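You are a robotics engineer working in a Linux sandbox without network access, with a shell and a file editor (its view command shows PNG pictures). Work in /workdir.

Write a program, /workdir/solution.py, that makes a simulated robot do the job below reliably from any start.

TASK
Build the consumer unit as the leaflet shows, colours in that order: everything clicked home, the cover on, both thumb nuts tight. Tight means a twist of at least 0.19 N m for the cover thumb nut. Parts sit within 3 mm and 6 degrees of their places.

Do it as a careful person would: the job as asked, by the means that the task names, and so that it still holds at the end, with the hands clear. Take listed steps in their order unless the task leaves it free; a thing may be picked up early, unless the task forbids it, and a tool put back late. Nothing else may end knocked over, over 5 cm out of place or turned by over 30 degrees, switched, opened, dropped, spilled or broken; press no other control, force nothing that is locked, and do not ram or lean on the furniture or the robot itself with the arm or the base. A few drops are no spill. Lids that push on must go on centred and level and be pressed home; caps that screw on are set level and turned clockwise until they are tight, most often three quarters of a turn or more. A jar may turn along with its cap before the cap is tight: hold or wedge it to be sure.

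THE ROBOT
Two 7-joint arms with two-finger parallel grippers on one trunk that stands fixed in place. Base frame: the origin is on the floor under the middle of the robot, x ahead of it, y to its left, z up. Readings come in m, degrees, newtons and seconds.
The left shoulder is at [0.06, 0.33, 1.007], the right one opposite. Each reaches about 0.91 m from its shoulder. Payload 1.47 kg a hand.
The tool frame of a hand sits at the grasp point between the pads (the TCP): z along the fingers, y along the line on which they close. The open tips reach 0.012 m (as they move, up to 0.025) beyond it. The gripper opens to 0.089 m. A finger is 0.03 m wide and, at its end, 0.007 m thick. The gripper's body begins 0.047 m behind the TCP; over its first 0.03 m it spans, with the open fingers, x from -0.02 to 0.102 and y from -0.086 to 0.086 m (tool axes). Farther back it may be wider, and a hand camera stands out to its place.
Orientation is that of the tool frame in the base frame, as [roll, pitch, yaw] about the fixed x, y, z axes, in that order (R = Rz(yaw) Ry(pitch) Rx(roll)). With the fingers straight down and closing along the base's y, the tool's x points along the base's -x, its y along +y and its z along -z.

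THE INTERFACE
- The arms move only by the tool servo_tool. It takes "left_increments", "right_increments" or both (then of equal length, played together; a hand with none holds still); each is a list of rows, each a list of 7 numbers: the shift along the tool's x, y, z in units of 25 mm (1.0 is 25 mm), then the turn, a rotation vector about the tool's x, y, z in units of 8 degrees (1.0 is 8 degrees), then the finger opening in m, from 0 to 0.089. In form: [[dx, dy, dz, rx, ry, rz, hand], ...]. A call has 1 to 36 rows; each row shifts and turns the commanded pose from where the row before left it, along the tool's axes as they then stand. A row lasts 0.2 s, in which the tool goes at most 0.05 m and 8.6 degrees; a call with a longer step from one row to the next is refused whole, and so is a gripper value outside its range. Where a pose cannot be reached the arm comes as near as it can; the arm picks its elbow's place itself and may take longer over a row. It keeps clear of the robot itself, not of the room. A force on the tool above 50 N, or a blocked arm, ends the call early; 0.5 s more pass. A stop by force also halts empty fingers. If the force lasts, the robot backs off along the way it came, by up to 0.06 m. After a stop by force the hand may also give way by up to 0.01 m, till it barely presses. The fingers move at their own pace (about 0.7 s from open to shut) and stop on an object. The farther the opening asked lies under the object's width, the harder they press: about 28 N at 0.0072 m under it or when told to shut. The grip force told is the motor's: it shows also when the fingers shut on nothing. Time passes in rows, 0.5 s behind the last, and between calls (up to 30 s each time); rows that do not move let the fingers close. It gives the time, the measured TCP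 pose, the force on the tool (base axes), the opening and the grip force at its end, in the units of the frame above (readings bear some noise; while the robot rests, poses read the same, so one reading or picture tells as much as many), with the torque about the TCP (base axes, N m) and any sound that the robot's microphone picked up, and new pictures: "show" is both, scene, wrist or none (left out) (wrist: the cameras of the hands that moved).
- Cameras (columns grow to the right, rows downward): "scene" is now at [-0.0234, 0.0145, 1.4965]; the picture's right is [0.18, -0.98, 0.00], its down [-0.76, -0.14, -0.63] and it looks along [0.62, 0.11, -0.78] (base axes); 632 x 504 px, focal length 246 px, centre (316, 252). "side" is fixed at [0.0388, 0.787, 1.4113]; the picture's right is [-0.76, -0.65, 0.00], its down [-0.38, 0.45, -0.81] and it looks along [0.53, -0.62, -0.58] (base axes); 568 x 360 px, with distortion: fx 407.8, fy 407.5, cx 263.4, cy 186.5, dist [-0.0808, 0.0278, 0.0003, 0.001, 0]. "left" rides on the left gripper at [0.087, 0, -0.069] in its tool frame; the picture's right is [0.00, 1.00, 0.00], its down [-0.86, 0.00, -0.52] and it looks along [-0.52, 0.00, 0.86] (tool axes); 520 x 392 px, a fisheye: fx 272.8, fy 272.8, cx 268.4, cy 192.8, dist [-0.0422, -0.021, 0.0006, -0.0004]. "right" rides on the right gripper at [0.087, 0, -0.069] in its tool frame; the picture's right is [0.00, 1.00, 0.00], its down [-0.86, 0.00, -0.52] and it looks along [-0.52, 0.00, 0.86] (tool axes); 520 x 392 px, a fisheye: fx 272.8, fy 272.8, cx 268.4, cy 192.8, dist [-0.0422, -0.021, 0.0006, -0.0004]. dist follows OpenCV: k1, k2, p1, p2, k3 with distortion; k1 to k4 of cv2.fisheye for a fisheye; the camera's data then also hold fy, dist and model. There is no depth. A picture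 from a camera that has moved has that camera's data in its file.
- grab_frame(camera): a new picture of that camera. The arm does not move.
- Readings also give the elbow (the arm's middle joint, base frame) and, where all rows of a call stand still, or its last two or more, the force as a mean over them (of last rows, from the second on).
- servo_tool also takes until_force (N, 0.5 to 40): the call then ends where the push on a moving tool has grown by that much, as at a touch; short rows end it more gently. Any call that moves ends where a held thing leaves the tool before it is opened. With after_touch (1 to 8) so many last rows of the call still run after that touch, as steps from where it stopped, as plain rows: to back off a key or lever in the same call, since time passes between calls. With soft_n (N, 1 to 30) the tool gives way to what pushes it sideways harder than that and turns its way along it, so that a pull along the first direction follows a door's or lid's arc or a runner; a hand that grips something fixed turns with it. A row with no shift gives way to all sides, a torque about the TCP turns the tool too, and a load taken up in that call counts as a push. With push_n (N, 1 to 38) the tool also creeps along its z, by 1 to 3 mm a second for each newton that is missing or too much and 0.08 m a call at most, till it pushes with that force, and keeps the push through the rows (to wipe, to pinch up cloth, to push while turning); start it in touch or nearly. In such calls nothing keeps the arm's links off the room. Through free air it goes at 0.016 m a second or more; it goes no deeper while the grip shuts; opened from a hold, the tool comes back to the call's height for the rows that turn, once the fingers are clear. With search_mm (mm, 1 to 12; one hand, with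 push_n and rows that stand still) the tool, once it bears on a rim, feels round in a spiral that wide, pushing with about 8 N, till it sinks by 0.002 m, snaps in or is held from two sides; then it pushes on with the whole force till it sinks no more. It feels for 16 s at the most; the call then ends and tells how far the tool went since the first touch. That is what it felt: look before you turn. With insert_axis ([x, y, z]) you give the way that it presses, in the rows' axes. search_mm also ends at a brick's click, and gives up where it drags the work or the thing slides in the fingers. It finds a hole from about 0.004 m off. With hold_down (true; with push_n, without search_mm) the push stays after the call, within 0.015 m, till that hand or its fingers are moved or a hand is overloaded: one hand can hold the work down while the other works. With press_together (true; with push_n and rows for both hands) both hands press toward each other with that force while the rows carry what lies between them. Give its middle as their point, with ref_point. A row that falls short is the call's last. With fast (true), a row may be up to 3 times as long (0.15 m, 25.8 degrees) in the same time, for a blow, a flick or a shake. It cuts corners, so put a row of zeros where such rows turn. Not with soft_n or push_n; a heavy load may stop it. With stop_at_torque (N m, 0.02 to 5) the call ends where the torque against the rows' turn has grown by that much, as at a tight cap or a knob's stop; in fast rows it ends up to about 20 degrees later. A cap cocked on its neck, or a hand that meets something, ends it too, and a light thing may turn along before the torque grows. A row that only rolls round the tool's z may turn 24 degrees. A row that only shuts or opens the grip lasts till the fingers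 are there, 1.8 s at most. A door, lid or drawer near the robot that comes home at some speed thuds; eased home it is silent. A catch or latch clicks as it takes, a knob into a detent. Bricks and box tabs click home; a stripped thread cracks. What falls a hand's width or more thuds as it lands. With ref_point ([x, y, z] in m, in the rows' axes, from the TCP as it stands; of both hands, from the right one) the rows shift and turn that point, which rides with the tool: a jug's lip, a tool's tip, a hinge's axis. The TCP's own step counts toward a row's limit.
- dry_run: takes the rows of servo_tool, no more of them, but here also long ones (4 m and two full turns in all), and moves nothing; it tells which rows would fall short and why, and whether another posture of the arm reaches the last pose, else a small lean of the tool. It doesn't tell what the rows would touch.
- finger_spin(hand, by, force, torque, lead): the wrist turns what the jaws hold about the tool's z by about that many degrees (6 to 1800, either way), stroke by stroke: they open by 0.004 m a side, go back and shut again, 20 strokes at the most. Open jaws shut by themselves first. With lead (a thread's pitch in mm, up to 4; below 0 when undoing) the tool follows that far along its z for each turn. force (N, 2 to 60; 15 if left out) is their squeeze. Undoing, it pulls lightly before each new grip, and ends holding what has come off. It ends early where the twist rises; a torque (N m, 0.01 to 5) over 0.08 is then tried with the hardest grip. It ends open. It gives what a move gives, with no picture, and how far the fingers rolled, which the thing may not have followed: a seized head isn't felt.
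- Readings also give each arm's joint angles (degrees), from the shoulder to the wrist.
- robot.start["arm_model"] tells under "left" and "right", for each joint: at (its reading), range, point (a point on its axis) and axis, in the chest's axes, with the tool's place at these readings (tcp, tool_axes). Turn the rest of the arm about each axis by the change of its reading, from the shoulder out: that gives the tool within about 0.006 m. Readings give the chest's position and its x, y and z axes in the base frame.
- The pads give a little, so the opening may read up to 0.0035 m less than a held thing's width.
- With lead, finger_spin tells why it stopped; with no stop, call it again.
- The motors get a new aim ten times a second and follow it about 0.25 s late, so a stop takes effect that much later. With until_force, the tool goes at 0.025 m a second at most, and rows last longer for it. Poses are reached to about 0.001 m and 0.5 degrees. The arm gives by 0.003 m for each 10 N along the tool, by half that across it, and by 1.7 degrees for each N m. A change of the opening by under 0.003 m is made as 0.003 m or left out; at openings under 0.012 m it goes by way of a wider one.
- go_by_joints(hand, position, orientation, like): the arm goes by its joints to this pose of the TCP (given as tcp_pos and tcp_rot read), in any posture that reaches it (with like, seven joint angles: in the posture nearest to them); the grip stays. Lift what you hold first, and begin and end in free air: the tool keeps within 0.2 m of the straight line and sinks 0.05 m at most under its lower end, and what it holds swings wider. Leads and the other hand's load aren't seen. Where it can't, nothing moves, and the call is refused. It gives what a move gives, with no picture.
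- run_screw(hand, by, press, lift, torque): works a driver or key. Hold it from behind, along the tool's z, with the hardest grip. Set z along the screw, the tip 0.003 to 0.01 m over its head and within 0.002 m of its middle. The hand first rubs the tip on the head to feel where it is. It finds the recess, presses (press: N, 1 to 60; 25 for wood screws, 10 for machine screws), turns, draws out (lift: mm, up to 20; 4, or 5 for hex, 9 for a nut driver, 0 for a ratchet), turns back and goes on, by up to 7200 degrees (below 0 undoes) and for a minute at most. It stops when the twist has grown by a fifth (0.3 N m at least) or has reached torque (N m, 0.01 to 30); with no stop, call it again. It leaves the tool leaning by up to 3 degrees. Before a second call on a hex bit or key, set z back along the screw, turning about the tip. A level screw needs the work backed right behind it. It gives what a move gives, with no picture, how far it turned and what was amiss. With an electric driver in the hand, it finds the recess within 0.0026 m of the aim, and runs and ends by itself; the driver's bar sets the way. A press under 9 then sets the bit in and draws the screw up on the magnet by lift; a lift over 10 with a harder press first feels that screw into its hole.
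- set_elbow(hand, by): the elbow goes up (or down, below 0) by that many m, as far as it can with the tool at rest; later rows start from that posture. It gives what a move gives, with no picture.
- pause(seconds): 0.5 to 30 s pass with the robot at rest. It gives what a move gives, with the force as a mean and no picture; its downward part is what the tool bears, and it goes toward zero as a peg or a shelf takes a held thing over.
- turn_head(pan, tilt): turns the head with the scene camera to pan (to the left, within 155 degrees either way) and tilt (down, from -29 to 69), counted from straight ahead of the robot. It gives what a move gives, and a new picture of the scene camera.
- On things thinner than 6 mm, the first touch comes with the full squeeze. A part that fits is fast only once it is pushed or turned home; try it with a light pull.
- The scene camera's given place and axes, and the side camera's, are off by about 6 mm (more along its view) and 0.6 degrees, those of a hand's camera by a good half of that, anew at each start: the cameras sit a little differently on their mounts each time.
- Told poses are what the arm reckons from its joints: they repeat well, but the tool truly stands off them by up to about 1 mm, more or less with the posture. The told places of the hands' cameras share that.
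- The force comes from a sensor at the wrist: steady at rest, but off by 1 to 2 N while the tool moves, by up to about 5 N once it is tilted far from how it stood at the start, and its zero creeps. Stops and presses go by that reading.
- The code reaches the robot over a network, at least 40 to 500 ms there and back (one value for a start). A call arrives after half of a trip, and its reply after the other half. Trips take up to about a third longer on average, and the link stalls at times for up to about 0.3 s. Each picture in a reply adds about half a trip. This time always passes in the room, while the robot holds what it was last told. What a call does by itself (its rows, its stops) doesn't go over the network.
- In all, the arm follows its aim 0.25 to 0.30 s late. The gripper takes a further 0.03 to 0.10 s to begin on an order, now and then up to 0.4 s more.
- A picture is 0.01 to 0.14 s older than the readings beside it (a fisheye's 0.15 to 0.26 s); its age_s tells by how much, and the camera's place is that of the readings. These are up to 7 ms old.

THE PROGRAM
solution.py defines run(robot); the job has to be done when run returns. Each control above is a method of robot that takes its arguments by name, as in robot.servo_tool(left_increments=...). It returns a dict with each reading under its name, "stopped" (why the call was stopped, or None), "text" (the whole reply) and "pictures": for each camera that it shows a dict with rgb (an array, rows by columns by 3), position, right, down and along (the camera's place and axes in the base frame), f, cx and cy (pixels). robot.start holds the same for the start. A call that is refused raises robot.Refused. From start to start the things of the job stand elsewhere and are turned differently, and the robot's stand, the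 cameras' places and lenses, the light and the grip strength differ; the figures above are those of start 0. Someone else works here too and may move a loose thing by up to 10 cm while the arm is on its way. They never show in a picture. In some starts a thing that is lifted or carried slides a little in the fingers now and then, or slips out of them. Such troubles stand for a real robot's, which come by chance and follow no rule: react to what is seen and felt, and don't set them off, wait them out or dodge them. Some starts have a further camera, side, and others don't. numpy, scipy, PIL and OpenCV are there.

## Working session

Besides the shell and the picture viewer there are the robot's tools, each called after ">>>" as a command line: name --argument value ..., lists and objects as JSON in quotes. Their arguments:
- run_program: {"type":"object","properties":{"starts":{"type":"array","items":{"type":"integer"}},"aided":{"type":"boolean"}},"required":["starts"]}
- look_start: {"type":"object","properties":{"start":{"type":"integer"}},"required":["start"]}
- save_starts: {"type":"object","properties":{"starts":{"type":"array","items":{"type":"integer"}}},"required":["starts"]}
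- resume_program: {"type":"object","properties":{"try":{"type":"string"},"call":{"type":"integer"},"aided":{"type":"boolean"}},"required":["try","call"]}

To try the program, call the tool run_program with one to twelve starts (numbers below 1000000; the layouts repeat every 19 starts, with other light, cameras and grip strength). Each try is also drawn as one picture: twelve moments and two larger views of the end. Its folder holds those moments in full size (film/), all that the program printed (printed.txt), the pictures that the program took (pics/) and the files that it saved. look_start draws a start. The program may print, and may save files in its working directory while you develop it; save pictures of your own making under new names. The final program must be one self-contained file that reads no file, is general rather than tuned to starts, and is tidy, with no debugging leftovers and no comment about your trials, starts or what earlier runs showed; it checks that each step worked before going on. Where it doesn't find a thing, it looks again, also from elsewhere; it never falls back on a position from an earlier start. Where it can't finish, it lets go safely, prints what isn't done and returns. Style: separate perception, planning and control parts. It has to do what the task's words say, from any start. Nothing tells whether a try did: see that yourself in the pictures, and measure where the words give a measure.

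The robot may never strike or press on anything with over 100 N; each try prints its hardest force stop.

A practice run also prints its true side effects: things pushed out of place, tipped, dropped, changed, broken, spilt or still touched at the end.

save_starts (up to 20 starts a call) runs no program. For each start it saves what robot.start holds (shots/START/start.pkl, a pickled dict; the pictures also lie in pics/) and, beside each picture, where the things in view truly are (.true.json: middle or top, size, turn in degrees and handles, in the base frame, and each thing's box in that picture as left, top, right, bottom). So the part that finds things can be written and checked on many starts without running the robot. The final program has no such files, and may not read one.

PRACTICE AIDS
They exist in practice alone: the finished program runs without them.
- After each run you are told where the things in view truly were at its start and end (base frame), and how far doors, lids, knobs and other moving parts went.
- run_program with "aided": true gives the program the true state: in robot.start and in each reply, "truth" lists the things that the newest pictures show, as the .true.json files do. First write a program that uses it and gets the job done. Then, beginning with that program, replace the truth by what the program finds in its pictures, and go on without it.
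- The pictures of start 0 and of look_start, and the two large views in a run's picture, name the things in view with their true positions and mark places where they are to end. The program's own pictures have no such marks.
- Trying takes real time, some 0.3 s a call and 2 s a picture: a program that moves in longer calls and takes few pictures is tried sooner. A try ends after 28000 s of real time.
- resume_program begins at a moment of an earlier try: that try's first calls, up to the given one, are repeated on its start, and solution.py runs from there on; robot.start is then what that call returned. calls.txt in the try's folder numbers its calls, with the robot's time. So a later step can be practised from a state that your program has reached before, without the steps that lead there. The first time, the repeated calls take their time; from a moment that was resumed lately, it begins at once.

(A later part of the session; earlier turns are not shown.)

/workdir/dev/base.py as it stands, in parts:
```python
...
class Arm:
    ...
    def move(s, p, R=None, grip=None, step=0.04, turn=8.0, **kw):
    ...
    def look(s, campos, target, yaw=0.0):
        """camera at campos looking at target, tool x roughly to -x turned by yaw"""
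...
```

>>> run_program --starts '[0]'

```text
start 0: the program ran to its end; ended at 14 s after 13 calls; force stops 0; side effects: none; picture: runs/003_start0/film.png
truly, at the start (base frame, m): consumer unit cover middle [0.676, 0.468, 0.761], turned -16.0 degrees; main switch module middle [0.856, -0.231, 0.758], turned 140.0 degrees; surge module middle [0.746, -0.321, 0.749], turned -78.0 degrees; earth leakage module middle [0.598, -0.272, 0.758], turned -102.0 degrees; purple breaker middle [0.654, -0.14, 0.778], turned -91.0 degrees; purple breaker middle [0.598, -0.038, 0.778], turned -103.0 degrees; blue breaker middle [0.769, -0.136, 0.778], turned -99.0 degrees; yellow breaker middle [0.705, -0.194, 0.778], turned -99.0 degrees; green breaker middle [0.585, -0.102, 0.778], turned -95.0 degrees; green breaker middle [0.535, -0.146, 0.778], turned -89.0 degrees; neutral bar middle [0.558, 0.076, 0.747], turned -169.0 degrees; earth bar middle [0.524, 0.243, 0.747], turned -156.0 degrees; cable grommet middle [0.51, -0.212, 0.751], turned -174.0 degrees; cable grommet middle [0.502, 0.157, 0.751], turned 69.0 degrees; blanking plate middle [0.649, -0.352, 0.75], turned 117.0 degrees; cover thumb nut middle [0.458, 0.388, 0.747], turned 21.0 degrees
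truly, at the end (base frame, m): consumer unit cover middle [0.676, 0.468, 0.761], turned -16.0 degrees; main switch module middle [0.856, -0.231, 0.758], turned 140.0 degrees; surge module middle [0.746, -0.321, 0.749], turned -78.0 degrees; earth leakage module middle [0.598, -0.272, 0.758], turned -102.0 degrees; purple breaker middle [0.654, -0.14, 0.778], turned -91.0 degrees; purple breaker middle [0.598, -0.038, 0.778], turned -103.0 degrees; blue breaker middle [0.769, -0.136, 0.778], turned -99.0 degrees; yellow breaker middle [0.705, -0.194, 0.778], turned -99.0 degrees; green breaker middle [0.585, -0.102, 0.778], turned -95.0 degrees; green breaker middle [0.535, -0.146, 0.778], turned -89.0 degrees; neutral bar middle [0.558, 0.076, 0.747], turned -169.0 degrees; earth bar middle [0.524, 0.243, 0.747], turned -156.0 degrees; cable grommet middle [0.51, -0.212, 0.751], turned -174.0 degrees; cable grommet middle [0.502, 0.157, 0.751], turned 69.0 degrees; blanking plate middle [0.649, -0.352, 0.75], turned 117.0 degrees; cover thumb nut middle [0.458, 0.388, 0.747], turned 21.0 degrees
, -33.5, 90.7, -149.2]
right_elbow: [0.019, -0.5249, 1.228]
left joints allow a turn about the tool's z of: [20.0, -360.0]
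chest position: [0.0001, 0.0, 1.007]
chest axes: [[1.0, 0.0001, 0.0], [-0.0001, 1.0, 0.0001], [0.0, -0.0001, 1.0]]
head pan, tilt: [10.5, 50.8]
taken
go [0.72273158 0.12       0.89751092] [180.         -28.94883874 180.        ]
left miss [0.0794 0.0555 0.0324] 41.3 clock: 11.6
left_tcp_pos: [0.8021, 0.1755, 0.9299]
left_tcp_rot: [180.0, 12.4, -180.0]
left_ft_force: [0.2, -0.1, -0.5]
left_torque: [0.01, 0.03, -0.02]
left_finger_gap: 0.0889
left_finger_force: 0.1
left_joint angles: [13.8, 66.4, -5.9, 23.5, 2.9, 78.0, -168.3]
left_elbow: [0.3419, 0.2659, 1.0758]

clock: 11.6
left_tcp_pos: [0.8021, 0.1755, 0.9299]
left_tcp_rot: [180.0, 12.4, -180.0]
left_ft_force: [0.2, -0.1, -0.5]
left_torque: [0.01, 0.03, -0.02]
left_finger_gap: 0.0889
left_finger_force: 0.1
left_joint angles: [13.8, 66.4, -5.9, 23.5, 2.9, 78.0, -168.3]
left_elbow: [0.3419, 0.2659, 1.0758]
left hand out of reach, approached as far as the arm can: row 3 (row 3: the arm is stretched; short by 0.008 m and 4.0 degrees)
right_tcp_pos: [0.4, -0.3487, 1.0499]
right_tcp_rot: [-180.0, 0.0, 179.9]
right_ft_force: [0.4, -0.1, -0.1]
right_torque: [0.02, 0.07, 0.0]
right_finger_gap: 0.0889
right_finger_force: 0.0
right_joint angles: [67.0, -48.5, -47.4, 126.5, -33.5, 90.7, -149.2]
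right_elbow: [0.019, -0.5249, 1.228]
left joints allow a turn about the tool's z of: [10.0, -350.0]
chest position: [0.0002, 0.0001, 1.007]
chest axes: [[1.0, 0.0, -0.0001], [0.0, 1.0, 0.0], [0.0001, 0.0, 1.0]]
head pan, tilt: [10.5, 50.8]
taken
go [0.63772734 0.12       0.88192714] [180.           0.60804318 180.        ]
clock: 13.4
left_tcp_pos: [0.6376, 0.1208, 0.8823]
left_tcp_rot: [-179.9, 0.7, -179.9]
left_ft_force: [0.2, 0.4, 0.1]
left_torque: [-0.03, 0.02, -0.01]
left_finger_gap: 0.0889
left_finger_force: 0.1
left_joint angles: [21.9, 31.8, -2.4, 87.6, 1.3, 59.9, -160.7]
left_elbow: [0.2451, 0.258, 1.2282]
right_tcp_pos: [0.4, -0.3487, 1.05]
right_tcp_rot: [-180.0, 0.0, 179.9]
right_ft_force: [0.3, 0.1, 0.1]
right_torque: [-0.01, 0.06, 0.01]
right_finger_gap: 0.0889
right_finger_force: 0.0
right_joint angles: [67.0, -48.4, -47.5, 126.5, -33.5, 90.7, -149.2]
right_elbow: [0.019, -0.5249, 1.228]
left joints allow a turn about the tool's z of: [20.0, -360.0]
chest position: [-0.0, 0.0002, 1.007]
chest axes: [[1.0, 0.0, 0.0], [0.0, 1.0, -0.0001], [0.0, 0.0001, 1.0]]
head pan, tilt: [10.5, 50.8]
taken
```

```bash
cd /workdir; ls -R runs/003_start0; cat runs/003_start0/calls.txt; grep -E "^go|miss|reach" runs/003_start0/printed.txt; sed -n 1,30p runs/003_start0/printed.txt
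```

```text
runs/003_start0:
calls.txt
film
film.png
pics
printed.txt
shots.pkl
solution.py

runs/003_start0/film:
00_0s.png
01_0s.png
02_5s.png
03_5s.png
04_5s.png
05_5s.png
06_12s.png
07_12s.png
08_12s.png
09_12s.png
10_14s.png
11_14s.png

runs/003_start0/pics:
000_left.json
000_left.png
000_right.json
000_right.png
000_scene.json
000_scene.png
000_side.json
000_side.png
004_left.json
004_left.png
006_left.json
006_left.png
008_left.json
008_left.png
010_left.json
010_left.png
013_left.json
013_left.png
015_left.json
015_left.png
1 2.2 s servo_tool
2 5.5 s servo_tool
3 5.5 s grab_frame
4 7.2 s servo_tool
5 7.2 s grab_frame
6 8.6 s servo_tool
7 8.7 s grab_frame
8 10.2 s servo_tool
9 10.3 s grab_frame
10 11.6 s servo_tool
11 11.6 s grab_frame
12 13.4 s servo_tool
13 13.5 s grab_frame
go [0.72753036 0.12       1.05230122] [-180.           23.97323475 -180.        ]
go [0.82903788 0.12       0.9790062 ] [180.          27.51987023 180.        ]
go [0.87013357 0.04       0.94583679] [180.         31.0900225 180.       ]
left miss [-0.0048  0.0219  0.0098] 0.8 clock: 8.6
left hand out of reach, approached as far as the arm can: row 3 (row 3: the arm is stretched; short by 0.025 m and 1.0 degrees)
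go [0.87013357 0.2        0.94583679] [180.         31.0900225 180.       ]
go [0.72273158 0.12       0.89751092] [180.         -28.94883874 180.        ]
left miss [0.0794 0.0555 0.0324] 41.3 clock: 11.6
left hand out of reach, approached as far as the arm can: row 3 (row 3: the arm is stretched; short by 0.008 m and 4.0 degrees)
go [0.63772734 0.12       0.88192714] [180.           0.60804318 180.        ]
clock: 2.2
left_tcp_pos: [0.3745, 0.1148, 1.0988]
left_tcp_rot: [180.0, 0.0, -179.8]
left_ft_force: [-0.2, -0.1, -0.1]
left_torque: [0.01, -0.02, 0.0]
left_finger_gap: 0.0889
left_finger_force: 0.0
left_joint angles: [52.0, -19.2, -14.3, 114.0, -4.7, 84.7, -140.9]
left_elbow: [0.0401, 0.376, 1.3001]
right_tcp_pos: [0.3998, -0.3488, 1.05]
right_tcp_rot: [-180.0, 0.0, 179.9]
right_ft_force: [0.3, 0.3, -0.2]
right_torque: [-0.04, 0.06, 0.01]
right_finger_gap: 0.0889
right_finger_force: 0.0
right_joint angles: [67.0, -48.5, -47.4, 126.5, -33.5, 90.7, -149.2]
right_elbow: [0.019, -0.5249, 1.228]
right joints allow a turn about the tool's z of: [360.0, -70.0]
chest position: [0.0001, 0.0001, 1.007]
chest axes: [[1.0, 0.0, 0.0], [0.0, 1.0, 0.0], [0.0, 0.0, 1.0]]
head pan, tilt: [10.5, 50.8]
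['stopped', 'text', 'clock', 'left_tcp_pos', 'left_tcp_rot', 'left_ft_force', 'left_torque', 'left_finger_gap', 'left_finger_force', 'left_joint angles', 'left_elbow', 'right_tcp_pos', 'right_tcp_rot', 'right_ft_force', 'right_torque', 'right_finger_gap', 'right_finger_force', 'right_joint angles', 'right_elbow', "right joints allow a turn about the tool's z of", 'chest position', 'chest axes', 'head pan, tilt', 'pictures']
go [0.72753036 0.12       1.05230122] [-180.           23.97323475 -180.        ]
clock: 5.5
left_tcp_pos: [0.7276, 0.1201, 1.0528]
left_tcp_rot: [179.8, 23.8, -180.0]
left_ft_force: [0.2, 0.0, -0.3]
left_torque: [0.0, 0.02, 0.01]
left_finger_gap: 0.0889
left_finger_force: 0.1
```

View /workdir/runs/003_start0/film.png

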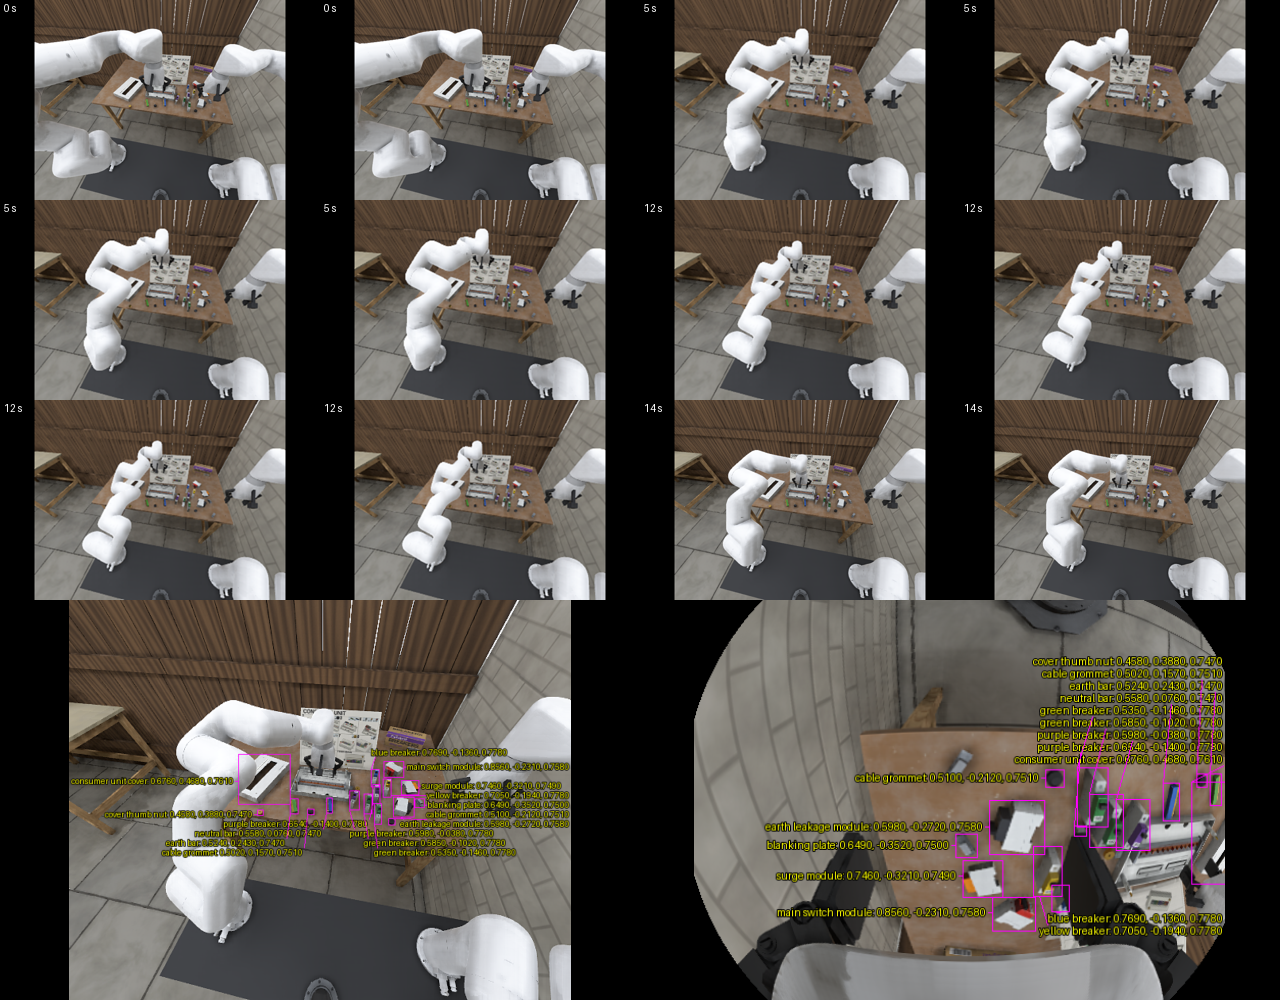

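```bash
cd /workdir; cat > dev/up.py <<'EOF'
import sys
from PIL import Image
# up.py out scale [flip] files...
out=sys.argv[1]; sc=float(sys.argv[2]); flip=int(sys.argv[3]); cols=int(sys.argv[4]); fs=sys.argv[5:]
ims=[]
for f in fs:
    crop=None
    if '@' in f:
        f,c=f.split('@'); crop=tuple(int(v) for v in c.split(','))
    im=Image.open(f).convert('RGB')
    if crop: im=im.crop(crop)
    if flip: im=im.rotate(180)
    ims.append(im.resize((int(im.width*sc),int(im.height*sc)),Image.LANCZOS))
W=max(i.width for i in ims);H=max(i.height for i in ims)
m=Image.new('RGB',(W*min(cols,len(ims)),H*((len(ims)+cols-1)//cols)))
for j,i in enumerate(ims): m.paste(i,((j%cols)*W,(j//cols)*H))
m.save(out)
EOF
P=runs/003_start0/pics; python3 dev/up.py v/a.png 1.8 1 2 $P/006_left.png $P/008_left.png $P/010_left.png $P/015_left.png
```

```text
(no output)
```

View /workdir/v/a.png

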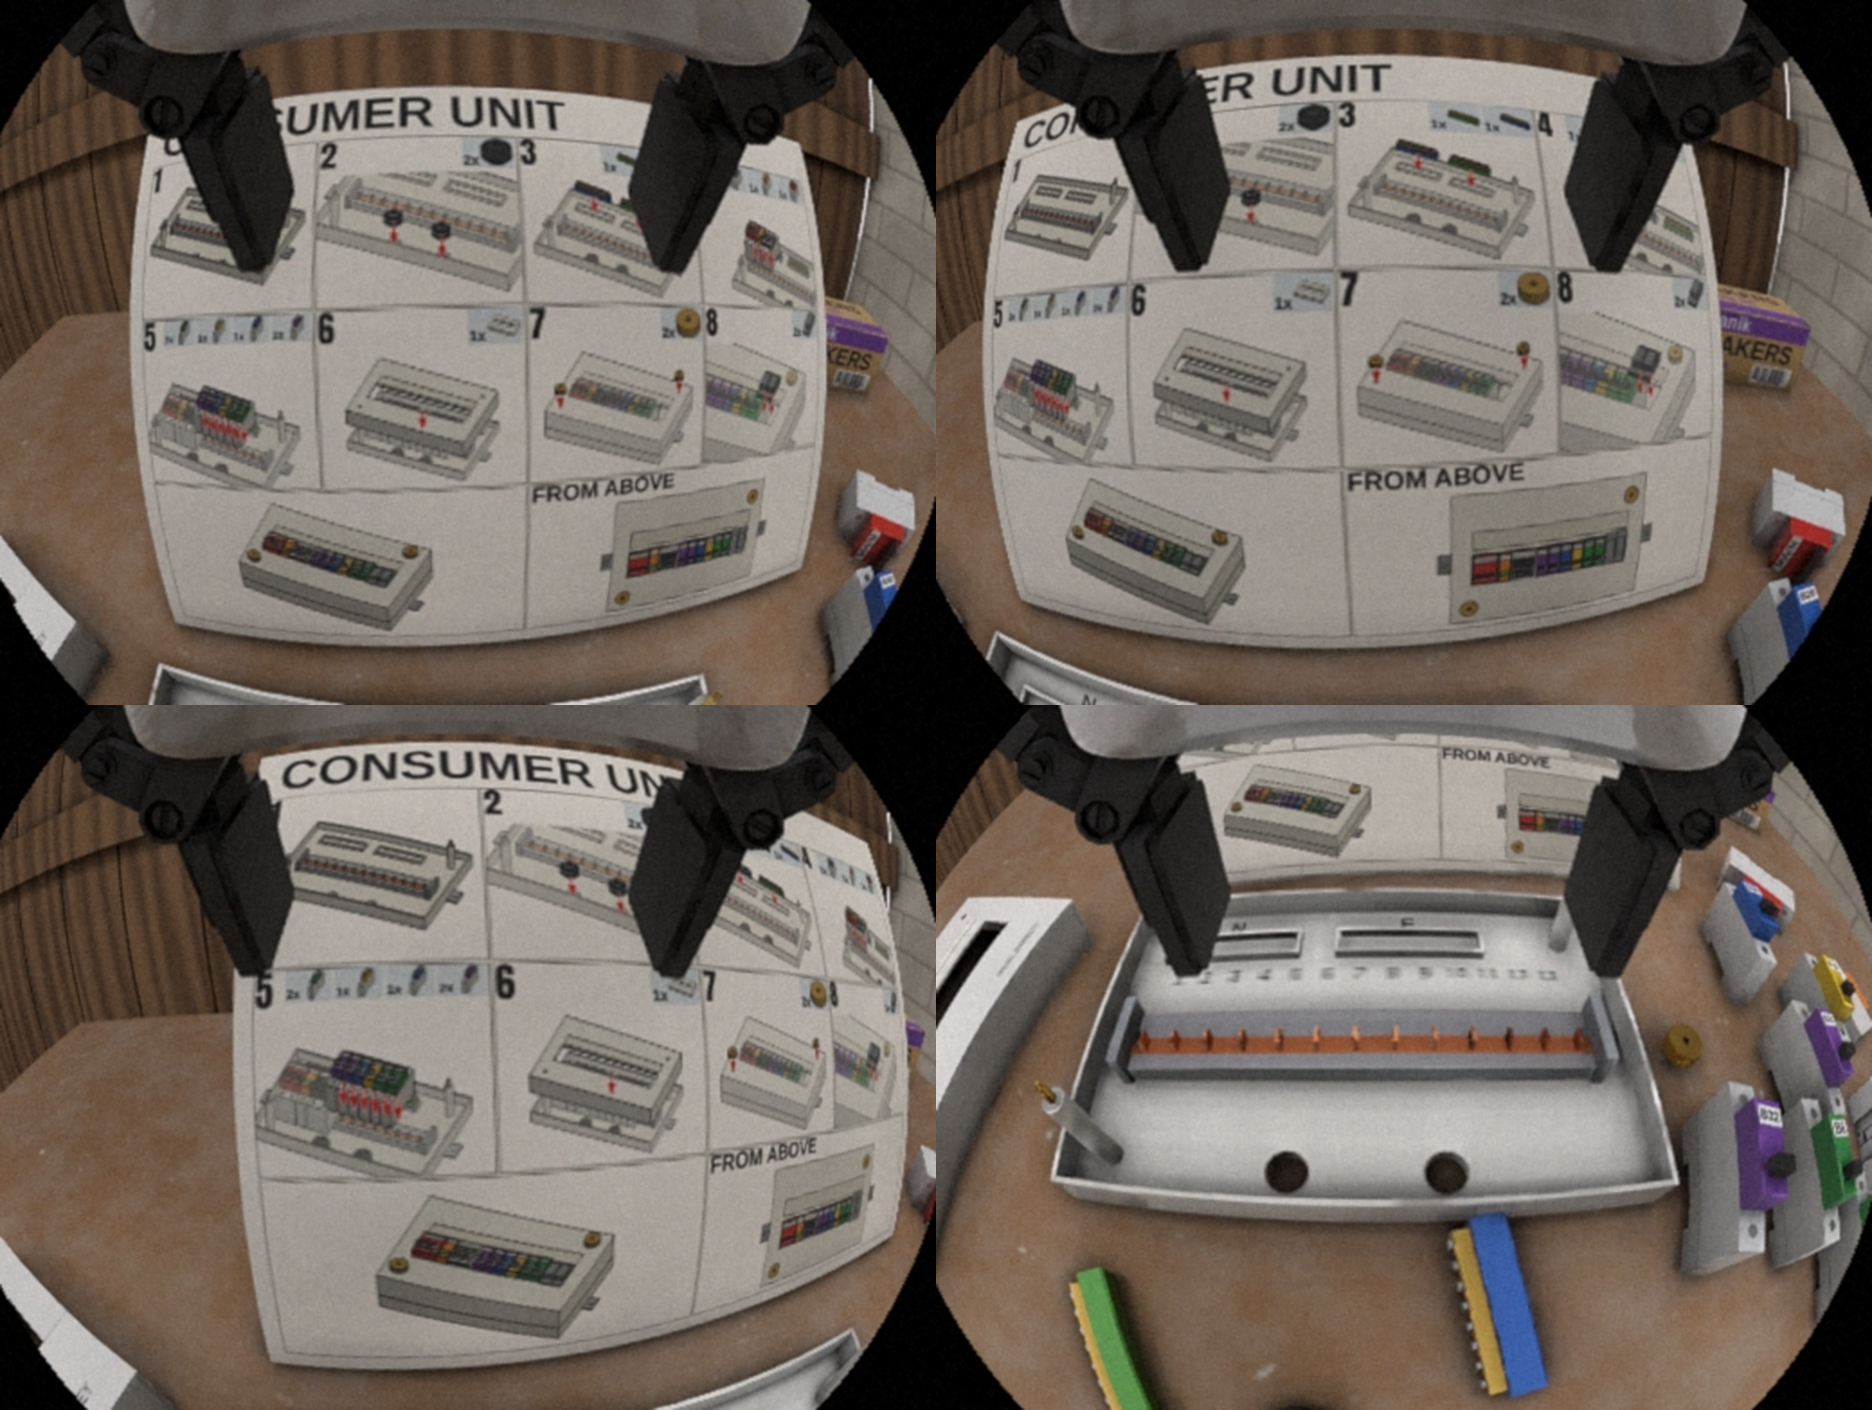

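```bash
cd /workdir; cat > dev/e2.py <<'EOF'
def run(robot):
    L = Arm(robot, 'left'); Rr = Arm(robot, 'right')
    shots = []
    def snap(side):
        r = robot.grab_frame(camera=side); shots.append(r['pictures'][side]); return r
    r = Rr.move([0.40, -0.35, 1.05])
    L.last = r
    for cp, tg in [([0.55, 0.09, 1.08], [0.75, 0.09, 0.74]), ([0.70, 0.03, 0.97], [0.88, 0.03, 0.80])]:
        p, R = L.look(np.array(cp), tg)
        r = L.move(p, R)
        snap('left')
    pickle.dump(shots, open('shots.pkl', 'wb'))
EOF
cat dev/base.py dev/e2.py > solution.py
```

```text
(no output)
```

>>> run_program --starts '[1,2,3,4,5,6]'

```text
start 1: the program ran to its end; ended at 5 s after 5 calls; force stops 0; side effects: none; picture: runs/004_start1/film.png
truly, at the start (base frame, m): consumer unit cover middle [0.638, 0.415, 0.761], turned -82.0 degrees; main switch module middle [0.822, -0.086, 0.778], turned 155.0 degrees; surge module middle [0.836, -0.312, 0.749], turned -57.0 degrees; earth leakage module middle [0.631, -0.409, 0.758], turned 79.0 degrees; purple breaker middle [0.639, -0.232, 0.778], turned -100.0 degrees; purple breaker middle [0.522, -0.194, 0.778], turned -74.0 degrees; blue breaker middle [0.808, -0.198, 0.778], turned -109.0 degrees; yellow breaker middle [0.699, -0.286, 0.778], turned -97.0 degrees; green breaker middle [0.645, -0.189, 0.778], turned -93.0 degrees; green breaker middle [0.585, -0.281, 0.778], turned -87.0 degrees; neutral bar middle [0.51, -0.018, 0.747], turned -76.0 degrees; earth bar middle [0.707, -0.142, 0.747], turned -168.0 degrees; cable grommet middle [0.721, -0.211, 0.751], turned -102.0 degrees; cable grommet middle [0.749, -0.348, 0.751], turned -109.0 degrees; blanking plate middle [0.742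, -0.432, 0.75], turned -39.0 degrees; cover thumb nut middle [0.469, 0.067, 0.747], turned 131.0 degrees
truly, at the end (base frame, m): consumer unit cover middle [0.638, 0.415, 0.761], turned -82.0 degrees; main switch module middle [0.822, -0.086, 0.778], turned 155.0 degrees; surge module middle [0.836, -0.312, 0.749], turned -57.0 degrees; earth leakage module middle [0.631, -0.409, 0.758], turned 79.0 degrees; purple breaker middle [0.639, -0.232, 0.778], turned -100.0 degrees; purple breaker middle [0.522, -0.194, 0.778], turned -74.0 degrees; blue breaker middle [0.808, -0.198, 0.778], turned -109.0 degrees; yellow breaker middle [0.699, -0.286, 0.778], turned -97.0 degrees; green breaker middle [0.645, -0.189, 0.778], turned -93.0 degrees; green breaker middle [0.585, -0.281, 0.778], turned -87.0 degrees; neutral bar middle [0.51, -0.018, 0.747], turned -76.0 degrees; earth bar middle [0.707, -0.142, 0.747], turned -168.0 degrees; cable grommet middle [0.721, -0.211, 0.751], turned -102.0 degrees; cable grommet middle [0.749, -0.348, 0.751], turned -109.0 degrees; blanking plate middle [0.742, -0.432, 0.75], turned -39.0 degrees; cover thumb nut middle [0.469, 0.067, 0.747], turned 131.0 degrees
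left miss [-0.0598  0.0216  0.0286] 5.5 clock: 5.0
left_tcp_pos: [0.7425, 0.0516, 0.9553]
left_tcp_rot: [179.9, 10.0, -179.8]
left_ft_force: [-0.1, 0.1, 0.0]
left_torque: [-0.01, -0.03, -0.01]
left_finger_gap: 0.0888
left_finger_force: 0.0
left_joint angles: [23.7, 66.5, -1.2, 17.9, -3.0, 86.5, -156.5]
left_elbow: [0.326, 0.2141, 1.0759]

start 2: the program ran to its end; ended at 6 s after 5 calls; force stops 0; side effects: none; picture: runs/004_start2/film.png
truly, at the start (base frame, m): consumer unit cover middle [0.667, 0.457, 0.761], turned 179.0 degrees; main switch module middle [0.774, -0.162, 0.758], turned -179.0 degrees; surge module middle [0.713, -0.355, 0.749], turned 2.0 degrees; earth leakage module middle [0.831, -0.416, 0.758], turned -113.0 degrees; purple breaker middle [0.636, -0.233, 0.778], turned -86.0 degrees; purple breaker middle [0.513, -0.189, 0.778], turned -68.0 degrees; blue breaker middle [0.763, -0.23, 0.778], turned -93.0 degrees; yellow breaker middle [0.716, -0.282, 0.778], turned -90.0 degrees; green breaker middle [0.614, -0.173, 0.778], turned -108.0 degrees; green breaker middle [0.526, -0.24, 0.778], turned -90.0 degrees; neutral bar middle [0.518, 0.086, 0.747], turned 169.0 degrees; earth bar middle [0.503, -0.056, 0.747], turned -9.0 degrees; cable grommet middle [0.588, 0.2, 0.751], turned -145.0 degrees; cable grommet middle [0.507, -0.36, 0.751], turned 148.0 degrees; blanking plate middle [0.497, -0.299, 0.75], turned -116.0 degrees; cover thumb nut middle [0.781, 0.28, 0.747], turned -99.0 degrees
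truly, at the end (base frame, m): consumer unit cover middle [0.667, 0.457, 0.761], turned 179.0 degrees; main switch module middle [0.774, -0.162, 0.758], turned -179.0 degrees; surge module middle [0.713, -0.355, 0.749], turned 2.0 degrees; earth leakage module middle [0.831, -0.416, 0.758], turned -113.0 degrees; purple breaker middle [0.636, -0.233, 0.778], turned -86.0 degrees; purple breaker middle [0.513, -0.189, 0.778], turned -68.0 degrees; blue breaker middle [0.763, -0.23, 0.778], turned -93.0 degrees; yellow breaker middle [0.716, -0.282, 0.778], turned -90.0 degrees; green breaker middle [0.614, -0.173, 0.778], turned -108.0 degrees; green breaker middle [0.526, -0.24, 0.778], turned -90.0 degrees; neutral bar middle [0.518, 0.086, 0.747], turned 169.0 degrees; earth bar middle [0.503, -0.056, 0.747], turned -9.0 degrees; cable grommet middle [0.588, 0.2, 0.751], turned -145.0 degrees; cable grommet middle [0.507, -0.36, 0.751], turned 148.0 degrees; blanking plate middle [0.497, -0.299, 0.75], turned -116.0 degrees; cover thumb nut middle [0.781, 0.28, 0.747], turned -99.0 degrees
left miss [-0.0592  0.0224  0.0282] 5.6 clock: 5.4
left_tcp_pos: [0.7431, 0.0524, 0.9549]
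left_tcp_rot: [179.9, 9.9, 179.9]
left_ft_force: [-0.2, -0.3, -0.1]
left_torque: [0.05, -0.01, 0.0]
left_finger_gap: 0.0887
left_finger_force: 0.0
left_joint angles: [25.7, 65.0, -12.0, 21.2, 7.2, 85.1, -158.7]
left_elbow: [0.324, 0.2149, 1.0851]
lef

start 3: the program ran to its end; ended at 7 s after 5 calls; force stops 0; side effects: none; picture: runs/004_start3/film.png
truly, at the start (base frame, m): consumer unit cover middle [0.67, 0.416, 0.761], turned 5.0 degrees; main switch module middle [0.817, 0.009, 0.778], turned -12.0 degrees; surge module middle [0.605, -0.36, 0.749], turned 156.0 degrees; earth leakage module middle [0.467, -0.304, 0.758], turned 80.0 degrees; purple breaker middle [0.629, -0.184, 0.778], turned -101.0 degrees; purple breaker middle [0.541, -0.14, 0.778], turned -92.0 degrees; blue breaker middle [0.806, -0.171, 0.778], turned -102.0 degrees; yellow breaker middle [0.662, -0.241, 0.778], turned -113.0 degrees; green breaker middle [0.706, -0.126, 0.778], turned -78.0 degrees; green breaker middle [0.521, -0.204, 0.778], turned -85.0 degrees; neutral bar middle [0.484, 0.229, 0.747], turned -69.0 degrees; earth bar middle [0.781, 0.262, 0.747], turned -17.0 degrees; cable grommet middle [0.534, -0.094, 0.751], turned -158.0 degrees; cable grommet middle [0.532, 0.155, 0.751], turned -77.0 degrees; blanking plate middle [0.786, -0.343, 0.75], turned 42.0 degrees; cover thumb nut middle [0.525, 0.076, 0.747], turned 116.0 degrees
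truly, at the end (base frame, m): consumer unit cover middle [0.67, 0.416, 0.761], turned 5.0 degrees; main switch module middle [0.817, 0.009, 0.778], turned -12.0 degrees; surge module middle [0.605, -0.36, 0.749], turned 156.0 degrees; earth leakage module middle [0.467, -0.304, 0.758], turned 80.0 degrees; purple breaker middle [0.629, -0.184, 0.778], turned -101.0 degrees; purple breaker middle [0.541, -0.14, 0.778], turned -92.0 degrees; blue breaker middle [0.806, -0.171, 0.778], turned -102.0 degrees; yellow breaker middle [0.662, -0.241, 0.778], turned -113.0 degrees; green breaker middle [0.706, -0.126, 0.778], turned -78.0 degrees; green breaker middle [0.521, -0.204, 0.778], turned -85.0 degrees; neutral bar middle [0.484, 0.229, 0.747], turned -69.0 degrees; earth bar middle [0.781, 0.262, 0.747], turned -17.0 degrees; cable grommet middle [0.534, -0.094, 0.751], turned -158.0 degrees; cable grommet middle [0.532, 0.155, 0.751], turned -77.0 degrees; blanking plate middle [0.786, -0.343, 0.75], turned 42.0 degrees; cover thumb nut middle [0.525, 0.076, 0.747], turned 116.0 degrees
left miss [-0.0595  0.0213  0.0279] 5.7 clock: 6.4
left_tcp_pos: [0.7428, 0.0513, 0.9546]
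left_tcp_rot: [180.0, 9.8, -180.0]
left_ft_force: [0.2, 0.2, -0.4]
left_torque: [-0.06, 0.01, 0.01]
left_finger_gap: 0.0887
left_finger_force: 0.0
left_joint angles: [26.1, 62.8, -11.7, 25.3, 6.9, 83.3, -158.7]
left_elbow: [0.3199, 0.2139, 1.0949]
le

start 4: the program ran to its end; ended at 7 s after 5 calls; force stops 0; side effects: none; picture: runs/004_start4/film.png
truly, at the start (base frame, m): consumer unit cover middle [0.609, 0.296, 0.761], turned -148.0 degrees; main switch module middle [0.735, -0.228, 0.758], turned -23.0 degrees; surge module middle [0.533, -0.171, 0.774], turned 15.0 degrees; earth leakage module middle [0.673, -0.457, 0.758], turned 81.0 degrees; purple breaker middle [0.589, -0.316, 0.778], turned -88.0 degrees; purple breaker middle [0.449, -0.169, 0.778], turned -95.0 degrees; blue breaker middle [0.722, -0.343, 0.778], turned -57.0 degrees; yellow breaker middle [0.579, -0.377, 0.778], turned -102.0 degrees; green breaker middle [0.595, -0.241, 0.778], turned -85.0 degrees; green breaker middle [0.492, -0.264, 0.778], turned -94.0 degrees; neutral bar middle [0.525, -0.007, 0.747], turned 110.0 degrees; earth bar middle [0.441, 0.081, 0.747], turned -59.0 degrees; cable grommet middle [0.769, -0.075, 0.751], turned 132.0 degrees; cable grommet middle [0.779, -0.143, 0.751], turned -88.0 degrees; blanking plate middle [0.487, -0.397, 0.75], turned -172.0 degrees; cover thumb nut middle [0.426, -0.097, 0.747], turned 149.0 degrees
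truly, at the end (base frame, m): consumer unit cover middle [0.609, 0.296, 0.761], turned -148.0 degrees; main switch module middle [0.735, -0.228, 0.758], turned -23.0 degrees; surge module middle [0.533, -0.171, 0.774], turned 15.0 degrees; earth leakage module middle [0.673, -0.457, 0.758], turned 81.0 degrees; purple breaker middle [0.589, -0.316, 0.778], turned -88.0 degrees; purple breaker middle [0.449, -0.169, 0.778], turned -95.0 degrees; blue breaker middle [0.722, -0.343, 0.778], turned -57.0 degrees; yellow breaker middle [0.579, -0.377, 0.778], turned -102.0 degrees; green breaker middle [0.595, -0.241, 0.778], turned -85.0 degrees; green breaker middle [0.492, -0.264, 0.778], turned -94.0 degrees; neutral bar middle [0.525, -0.007, 0.747], turned 110.0 degrees; earth bar middle [0.441, 0.081, 0.747], turned -59.0 degrees; cable grommet middle [0.769, -0.075, 0.751], turned 132.0 degrees; cable grommet middle [0.779, -0.143, 0.751], turned -88.0 degrees; blanking plate middle [0.487, -0.397, 0.75], turned -172.0 degrees; cover thumb nut middle [0.426, -0.097, 0.747], turned 149.0 degrees
left miss [-0.0589  0.0215  0.0296] 5.6 clock: 6.4
left_tcp_pos: [0.7434, 0.0515, 0.9563]
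left_tcp_rot: [-179.7, 9.9, -179.9]
left_ft_force: [-0.1, 0.0, -0.1]
left_torque: [-0.02, -0.01, -0.01]
left_finger_gap: 0.0888
left_finger_force: 0.1
left_joint angles: [24.2, 63.8, -4.3, 22.8, 0.4, 84.2, -157.3]
left_elbow: [0.3223, 0.216, 1.089]
l

start 5: the program ran to its end; ended at 6 s after 5 calls; force stops 0; side effects: none; picture: runs/004_start5/film.png
truly, at the start (base frame, m): consumer unit cover middle [0.674, 0.481, 0.761], turned 42.0 degrees; main switch module middle [0.704, -0.128, 0.778], turned -6.0 degrees; surge module middle [0.752, -0.386, 0.749], turned -6.0 degrees; earth leakage module middle [0.49, -0.417, 0.758], turned -164.0 degrees; purple breaker middle [0.586, -0.18, 0.778], turned -67.0 degrees; purple breaker middle [0.475, -0.08, 0.778], turned -105.0 degrees; blue breaker middle [0.721, -0.207, 0.778], turned -76.0 degrees; yellow breaker middle [0.511, -0.238, 0.778], turned -101.0 degrees; green breaker middle [0.586, -0.111, 0.778], turned -83.0 degrees; green breaker middle [0.458, -0.16, 0.778], turned -114.0 degrees; neutral bar middle [0.444, 0.266, 0.747], turned -175.0 degrees; earth bar middle [0.528, 0.096, 0.747], turned -80.0 degrees; cable grommet middle [0.797, 0.033, 0.751], turned -118.0 degrees; cable grommet middle [0.786, -0.268, 0.751], turned 16.0 degrees; blanking plate middle [0.678, -0.267, 0.75], turned -60.0 degrees; cover thumb nut middle [0.504, 0.022, 0.747], turned 25.0 degrees
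truly, at the end (base frame, m): consumer unit cover middle [0.674, 0.481, 0.761], turned 42.0 degrees; main switch module middle [0.704, -0.128, 0.778], turned -6.0 degrees; surge module middle [0.752, -0.386, 0.749], turned -6.0 degrees; earth leakage module middle [0.49, -0.417, 0.758], turned -164.0 degrees; purple breaker middle [0.586, -0.18, 0.778], turned -67.0 degrees; purple breaker middle [0.475, -0.08, 0.778], turned -105.0 degrees; blue breaker middle [0.721, -0.207, 0.778], turned -76.0 degrees; yellow breaker middle [0.511, -0.238, 0.778], turned -101.0 degrees; green breaker middle [0.586, -0.111, 0.778], turned -83.0 degrees; green breaker middle [0.458, -0.16, 0.778], turned -114.0 degrees; neutral bar middle [0.444, 0.266, 0.747], turned -175.0 degrees; earth bar middle [0.528, 0.096, 0.747], turned -80.0 degrees; cable grommet middle [0.797, 0.033, 0.751], turned -118.0 degrees; cable grommet middle [0.786, -0.268, 0.751], turned 16.0 degrees; blanking plate middle [0.678, -0.267, 0.75], turned -60.0 degrees; cover thumb nut middle [0.504, 0.022, 0.747], turned 25.0 degrees
left miss [-0.0579  0.0205  0.0271] 5.3 clock: 5.7
left_tcp_pos: [0.7444, 0.0505, 0.9538]
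left_tcp_rot: [-179.9, 10.2, 180.0]
left_ft_force: [-0.1, -0.1, 0.4]
left_torque: [0.01, 0.02, 0.0]
left_finger_gap: 0.0888
left_finger_force: 0.0
left_joint angles: [25.6, 64.9, -10.8, 21.5, 6.1, 84.5, -158.4]
left_elbow: [0.3229, 0.215, 1.0848]
lef

start 6: the program ran to its end; ended at 7 s after 5 calls; force stops 0; side effects: none; picture: runs/004_start6/film.png
truly, at the start (base frame, m): consumer unit cover middle [0.698, 0.526, 0.761], turned -121.0 degrees; main switch module middle [0.504, -0.288, 0.758], turned -114.0 degrees; surge module middle [0.747, -0.282, 0.749], turned 112.0 degrees; earth leakage module middle [0.881, -0.118, 0.758], turned -78.0 degrees; purple breaker middle [0.628, -0.123, 0.778], turned -76.0 degrees; purple breaker middle [0.502, -0.075, 0.778], turned -74.0 degrees; blue breaker middle [0.748, -0.197, 0.778], turned -99.0 degrees; yellow breaker middle [0.643, -0.174, 0.778], turned -99.0 degrees; green breaker middle [0.655, -0.078, 0.778], turned -91.0 degrees; green breaker middle [0.522, -0.154, 0.778], turned -91.0 degrees; neutral bar middle [0.52, 0.069, 0.747], turned 155.0 degrees; earth bar middle [0.457, 0.17, 0.747], turned -119.0 degrees; cable grommet middle [0.559, -0.019, 0.751], turned 107.0 degrees; cable grommet middle [0.748, -0.1, 0.751], turned -45.0 degrees; blanking plate middle [0.641, -0.26, 0.75], turned -111.0 degrees; cover thumb nut middle [0.519, 0.253, 0.747], turned -49.0 degrees
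truly, at the end (base frame, m): consumer unit cover middle [0.698, 0.526, 0.761], turned -121.0 degrees; main switch module middle [0.504, -0.288, 0.758], turned -114.0 degrees; surge module middle [0.747, -0.282, 0.749], turned 112.0 degrees; earth leakage module middle [0.881, -0.118, 0.758], turned -78.0 degrees; purple breaker middle [0.628, -0.123, 0.778], turned -76.0 degrees; purple breaker middle [0.502, -0.075, 0.778], turned -74.0 degrees; blue breaker middle [0.748, -0.197, 0.778], turned -99.0 degrees; yellow breaker middle [0.643, -0.174, 0.778], turned -99.0 degrees; green breaker middle [0.655, -0.078, 0.778], turned -91.0 degrees; green breaker middle [0.522, -0.154, 0.778], turned -91.0 degrees; neutral bar middle [0.52, 0.069, 0.747], turned 155.0 degrees; earth bar middle [0.457, 0.17, 0.747], turned -119.0 degrees; cable grommet middle [0.559, -0.019, 0.751], turned 107.0 degrees; cable grommet middle [0.748, -0.1, 0.751], turned -45.0 degrees; blanking plate middle [0.641, -0.26, 0.75], turned -111.0 degrees; cover thumb nut middle [0.519, 0.253, 0.747], turned -49.0 degrees
left miss [-0.1041  0.0384  0.0512] 9.9 clock: 6.6
left_tcp_pos: [0.6982, 0.0684, 0.9779]
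left_tcp_rot: [-179.9, 5.6, 179.9]
left_ft_force: [0.0, 0.0, -0.1]
left_torque: [0.01, 0.01, -0.01]
left_finger_gap: 0.0888
left_finger_force: 0.1
left_joint angles: [175.2, -67.5, -92.6, 47.9, -75.2, 98.9, -136.1]
left_elbow: [0.3351, 0.3, 1.1169]
l
```

```bash
cd /workdir; python3 dev/up.py v/a.png 1.2 1 3 $(for s in 1 2 3 4 5 6; do ls runs/004_start$s/pics/*_left.png | tail -1; done)
```

```text
(no output)
```

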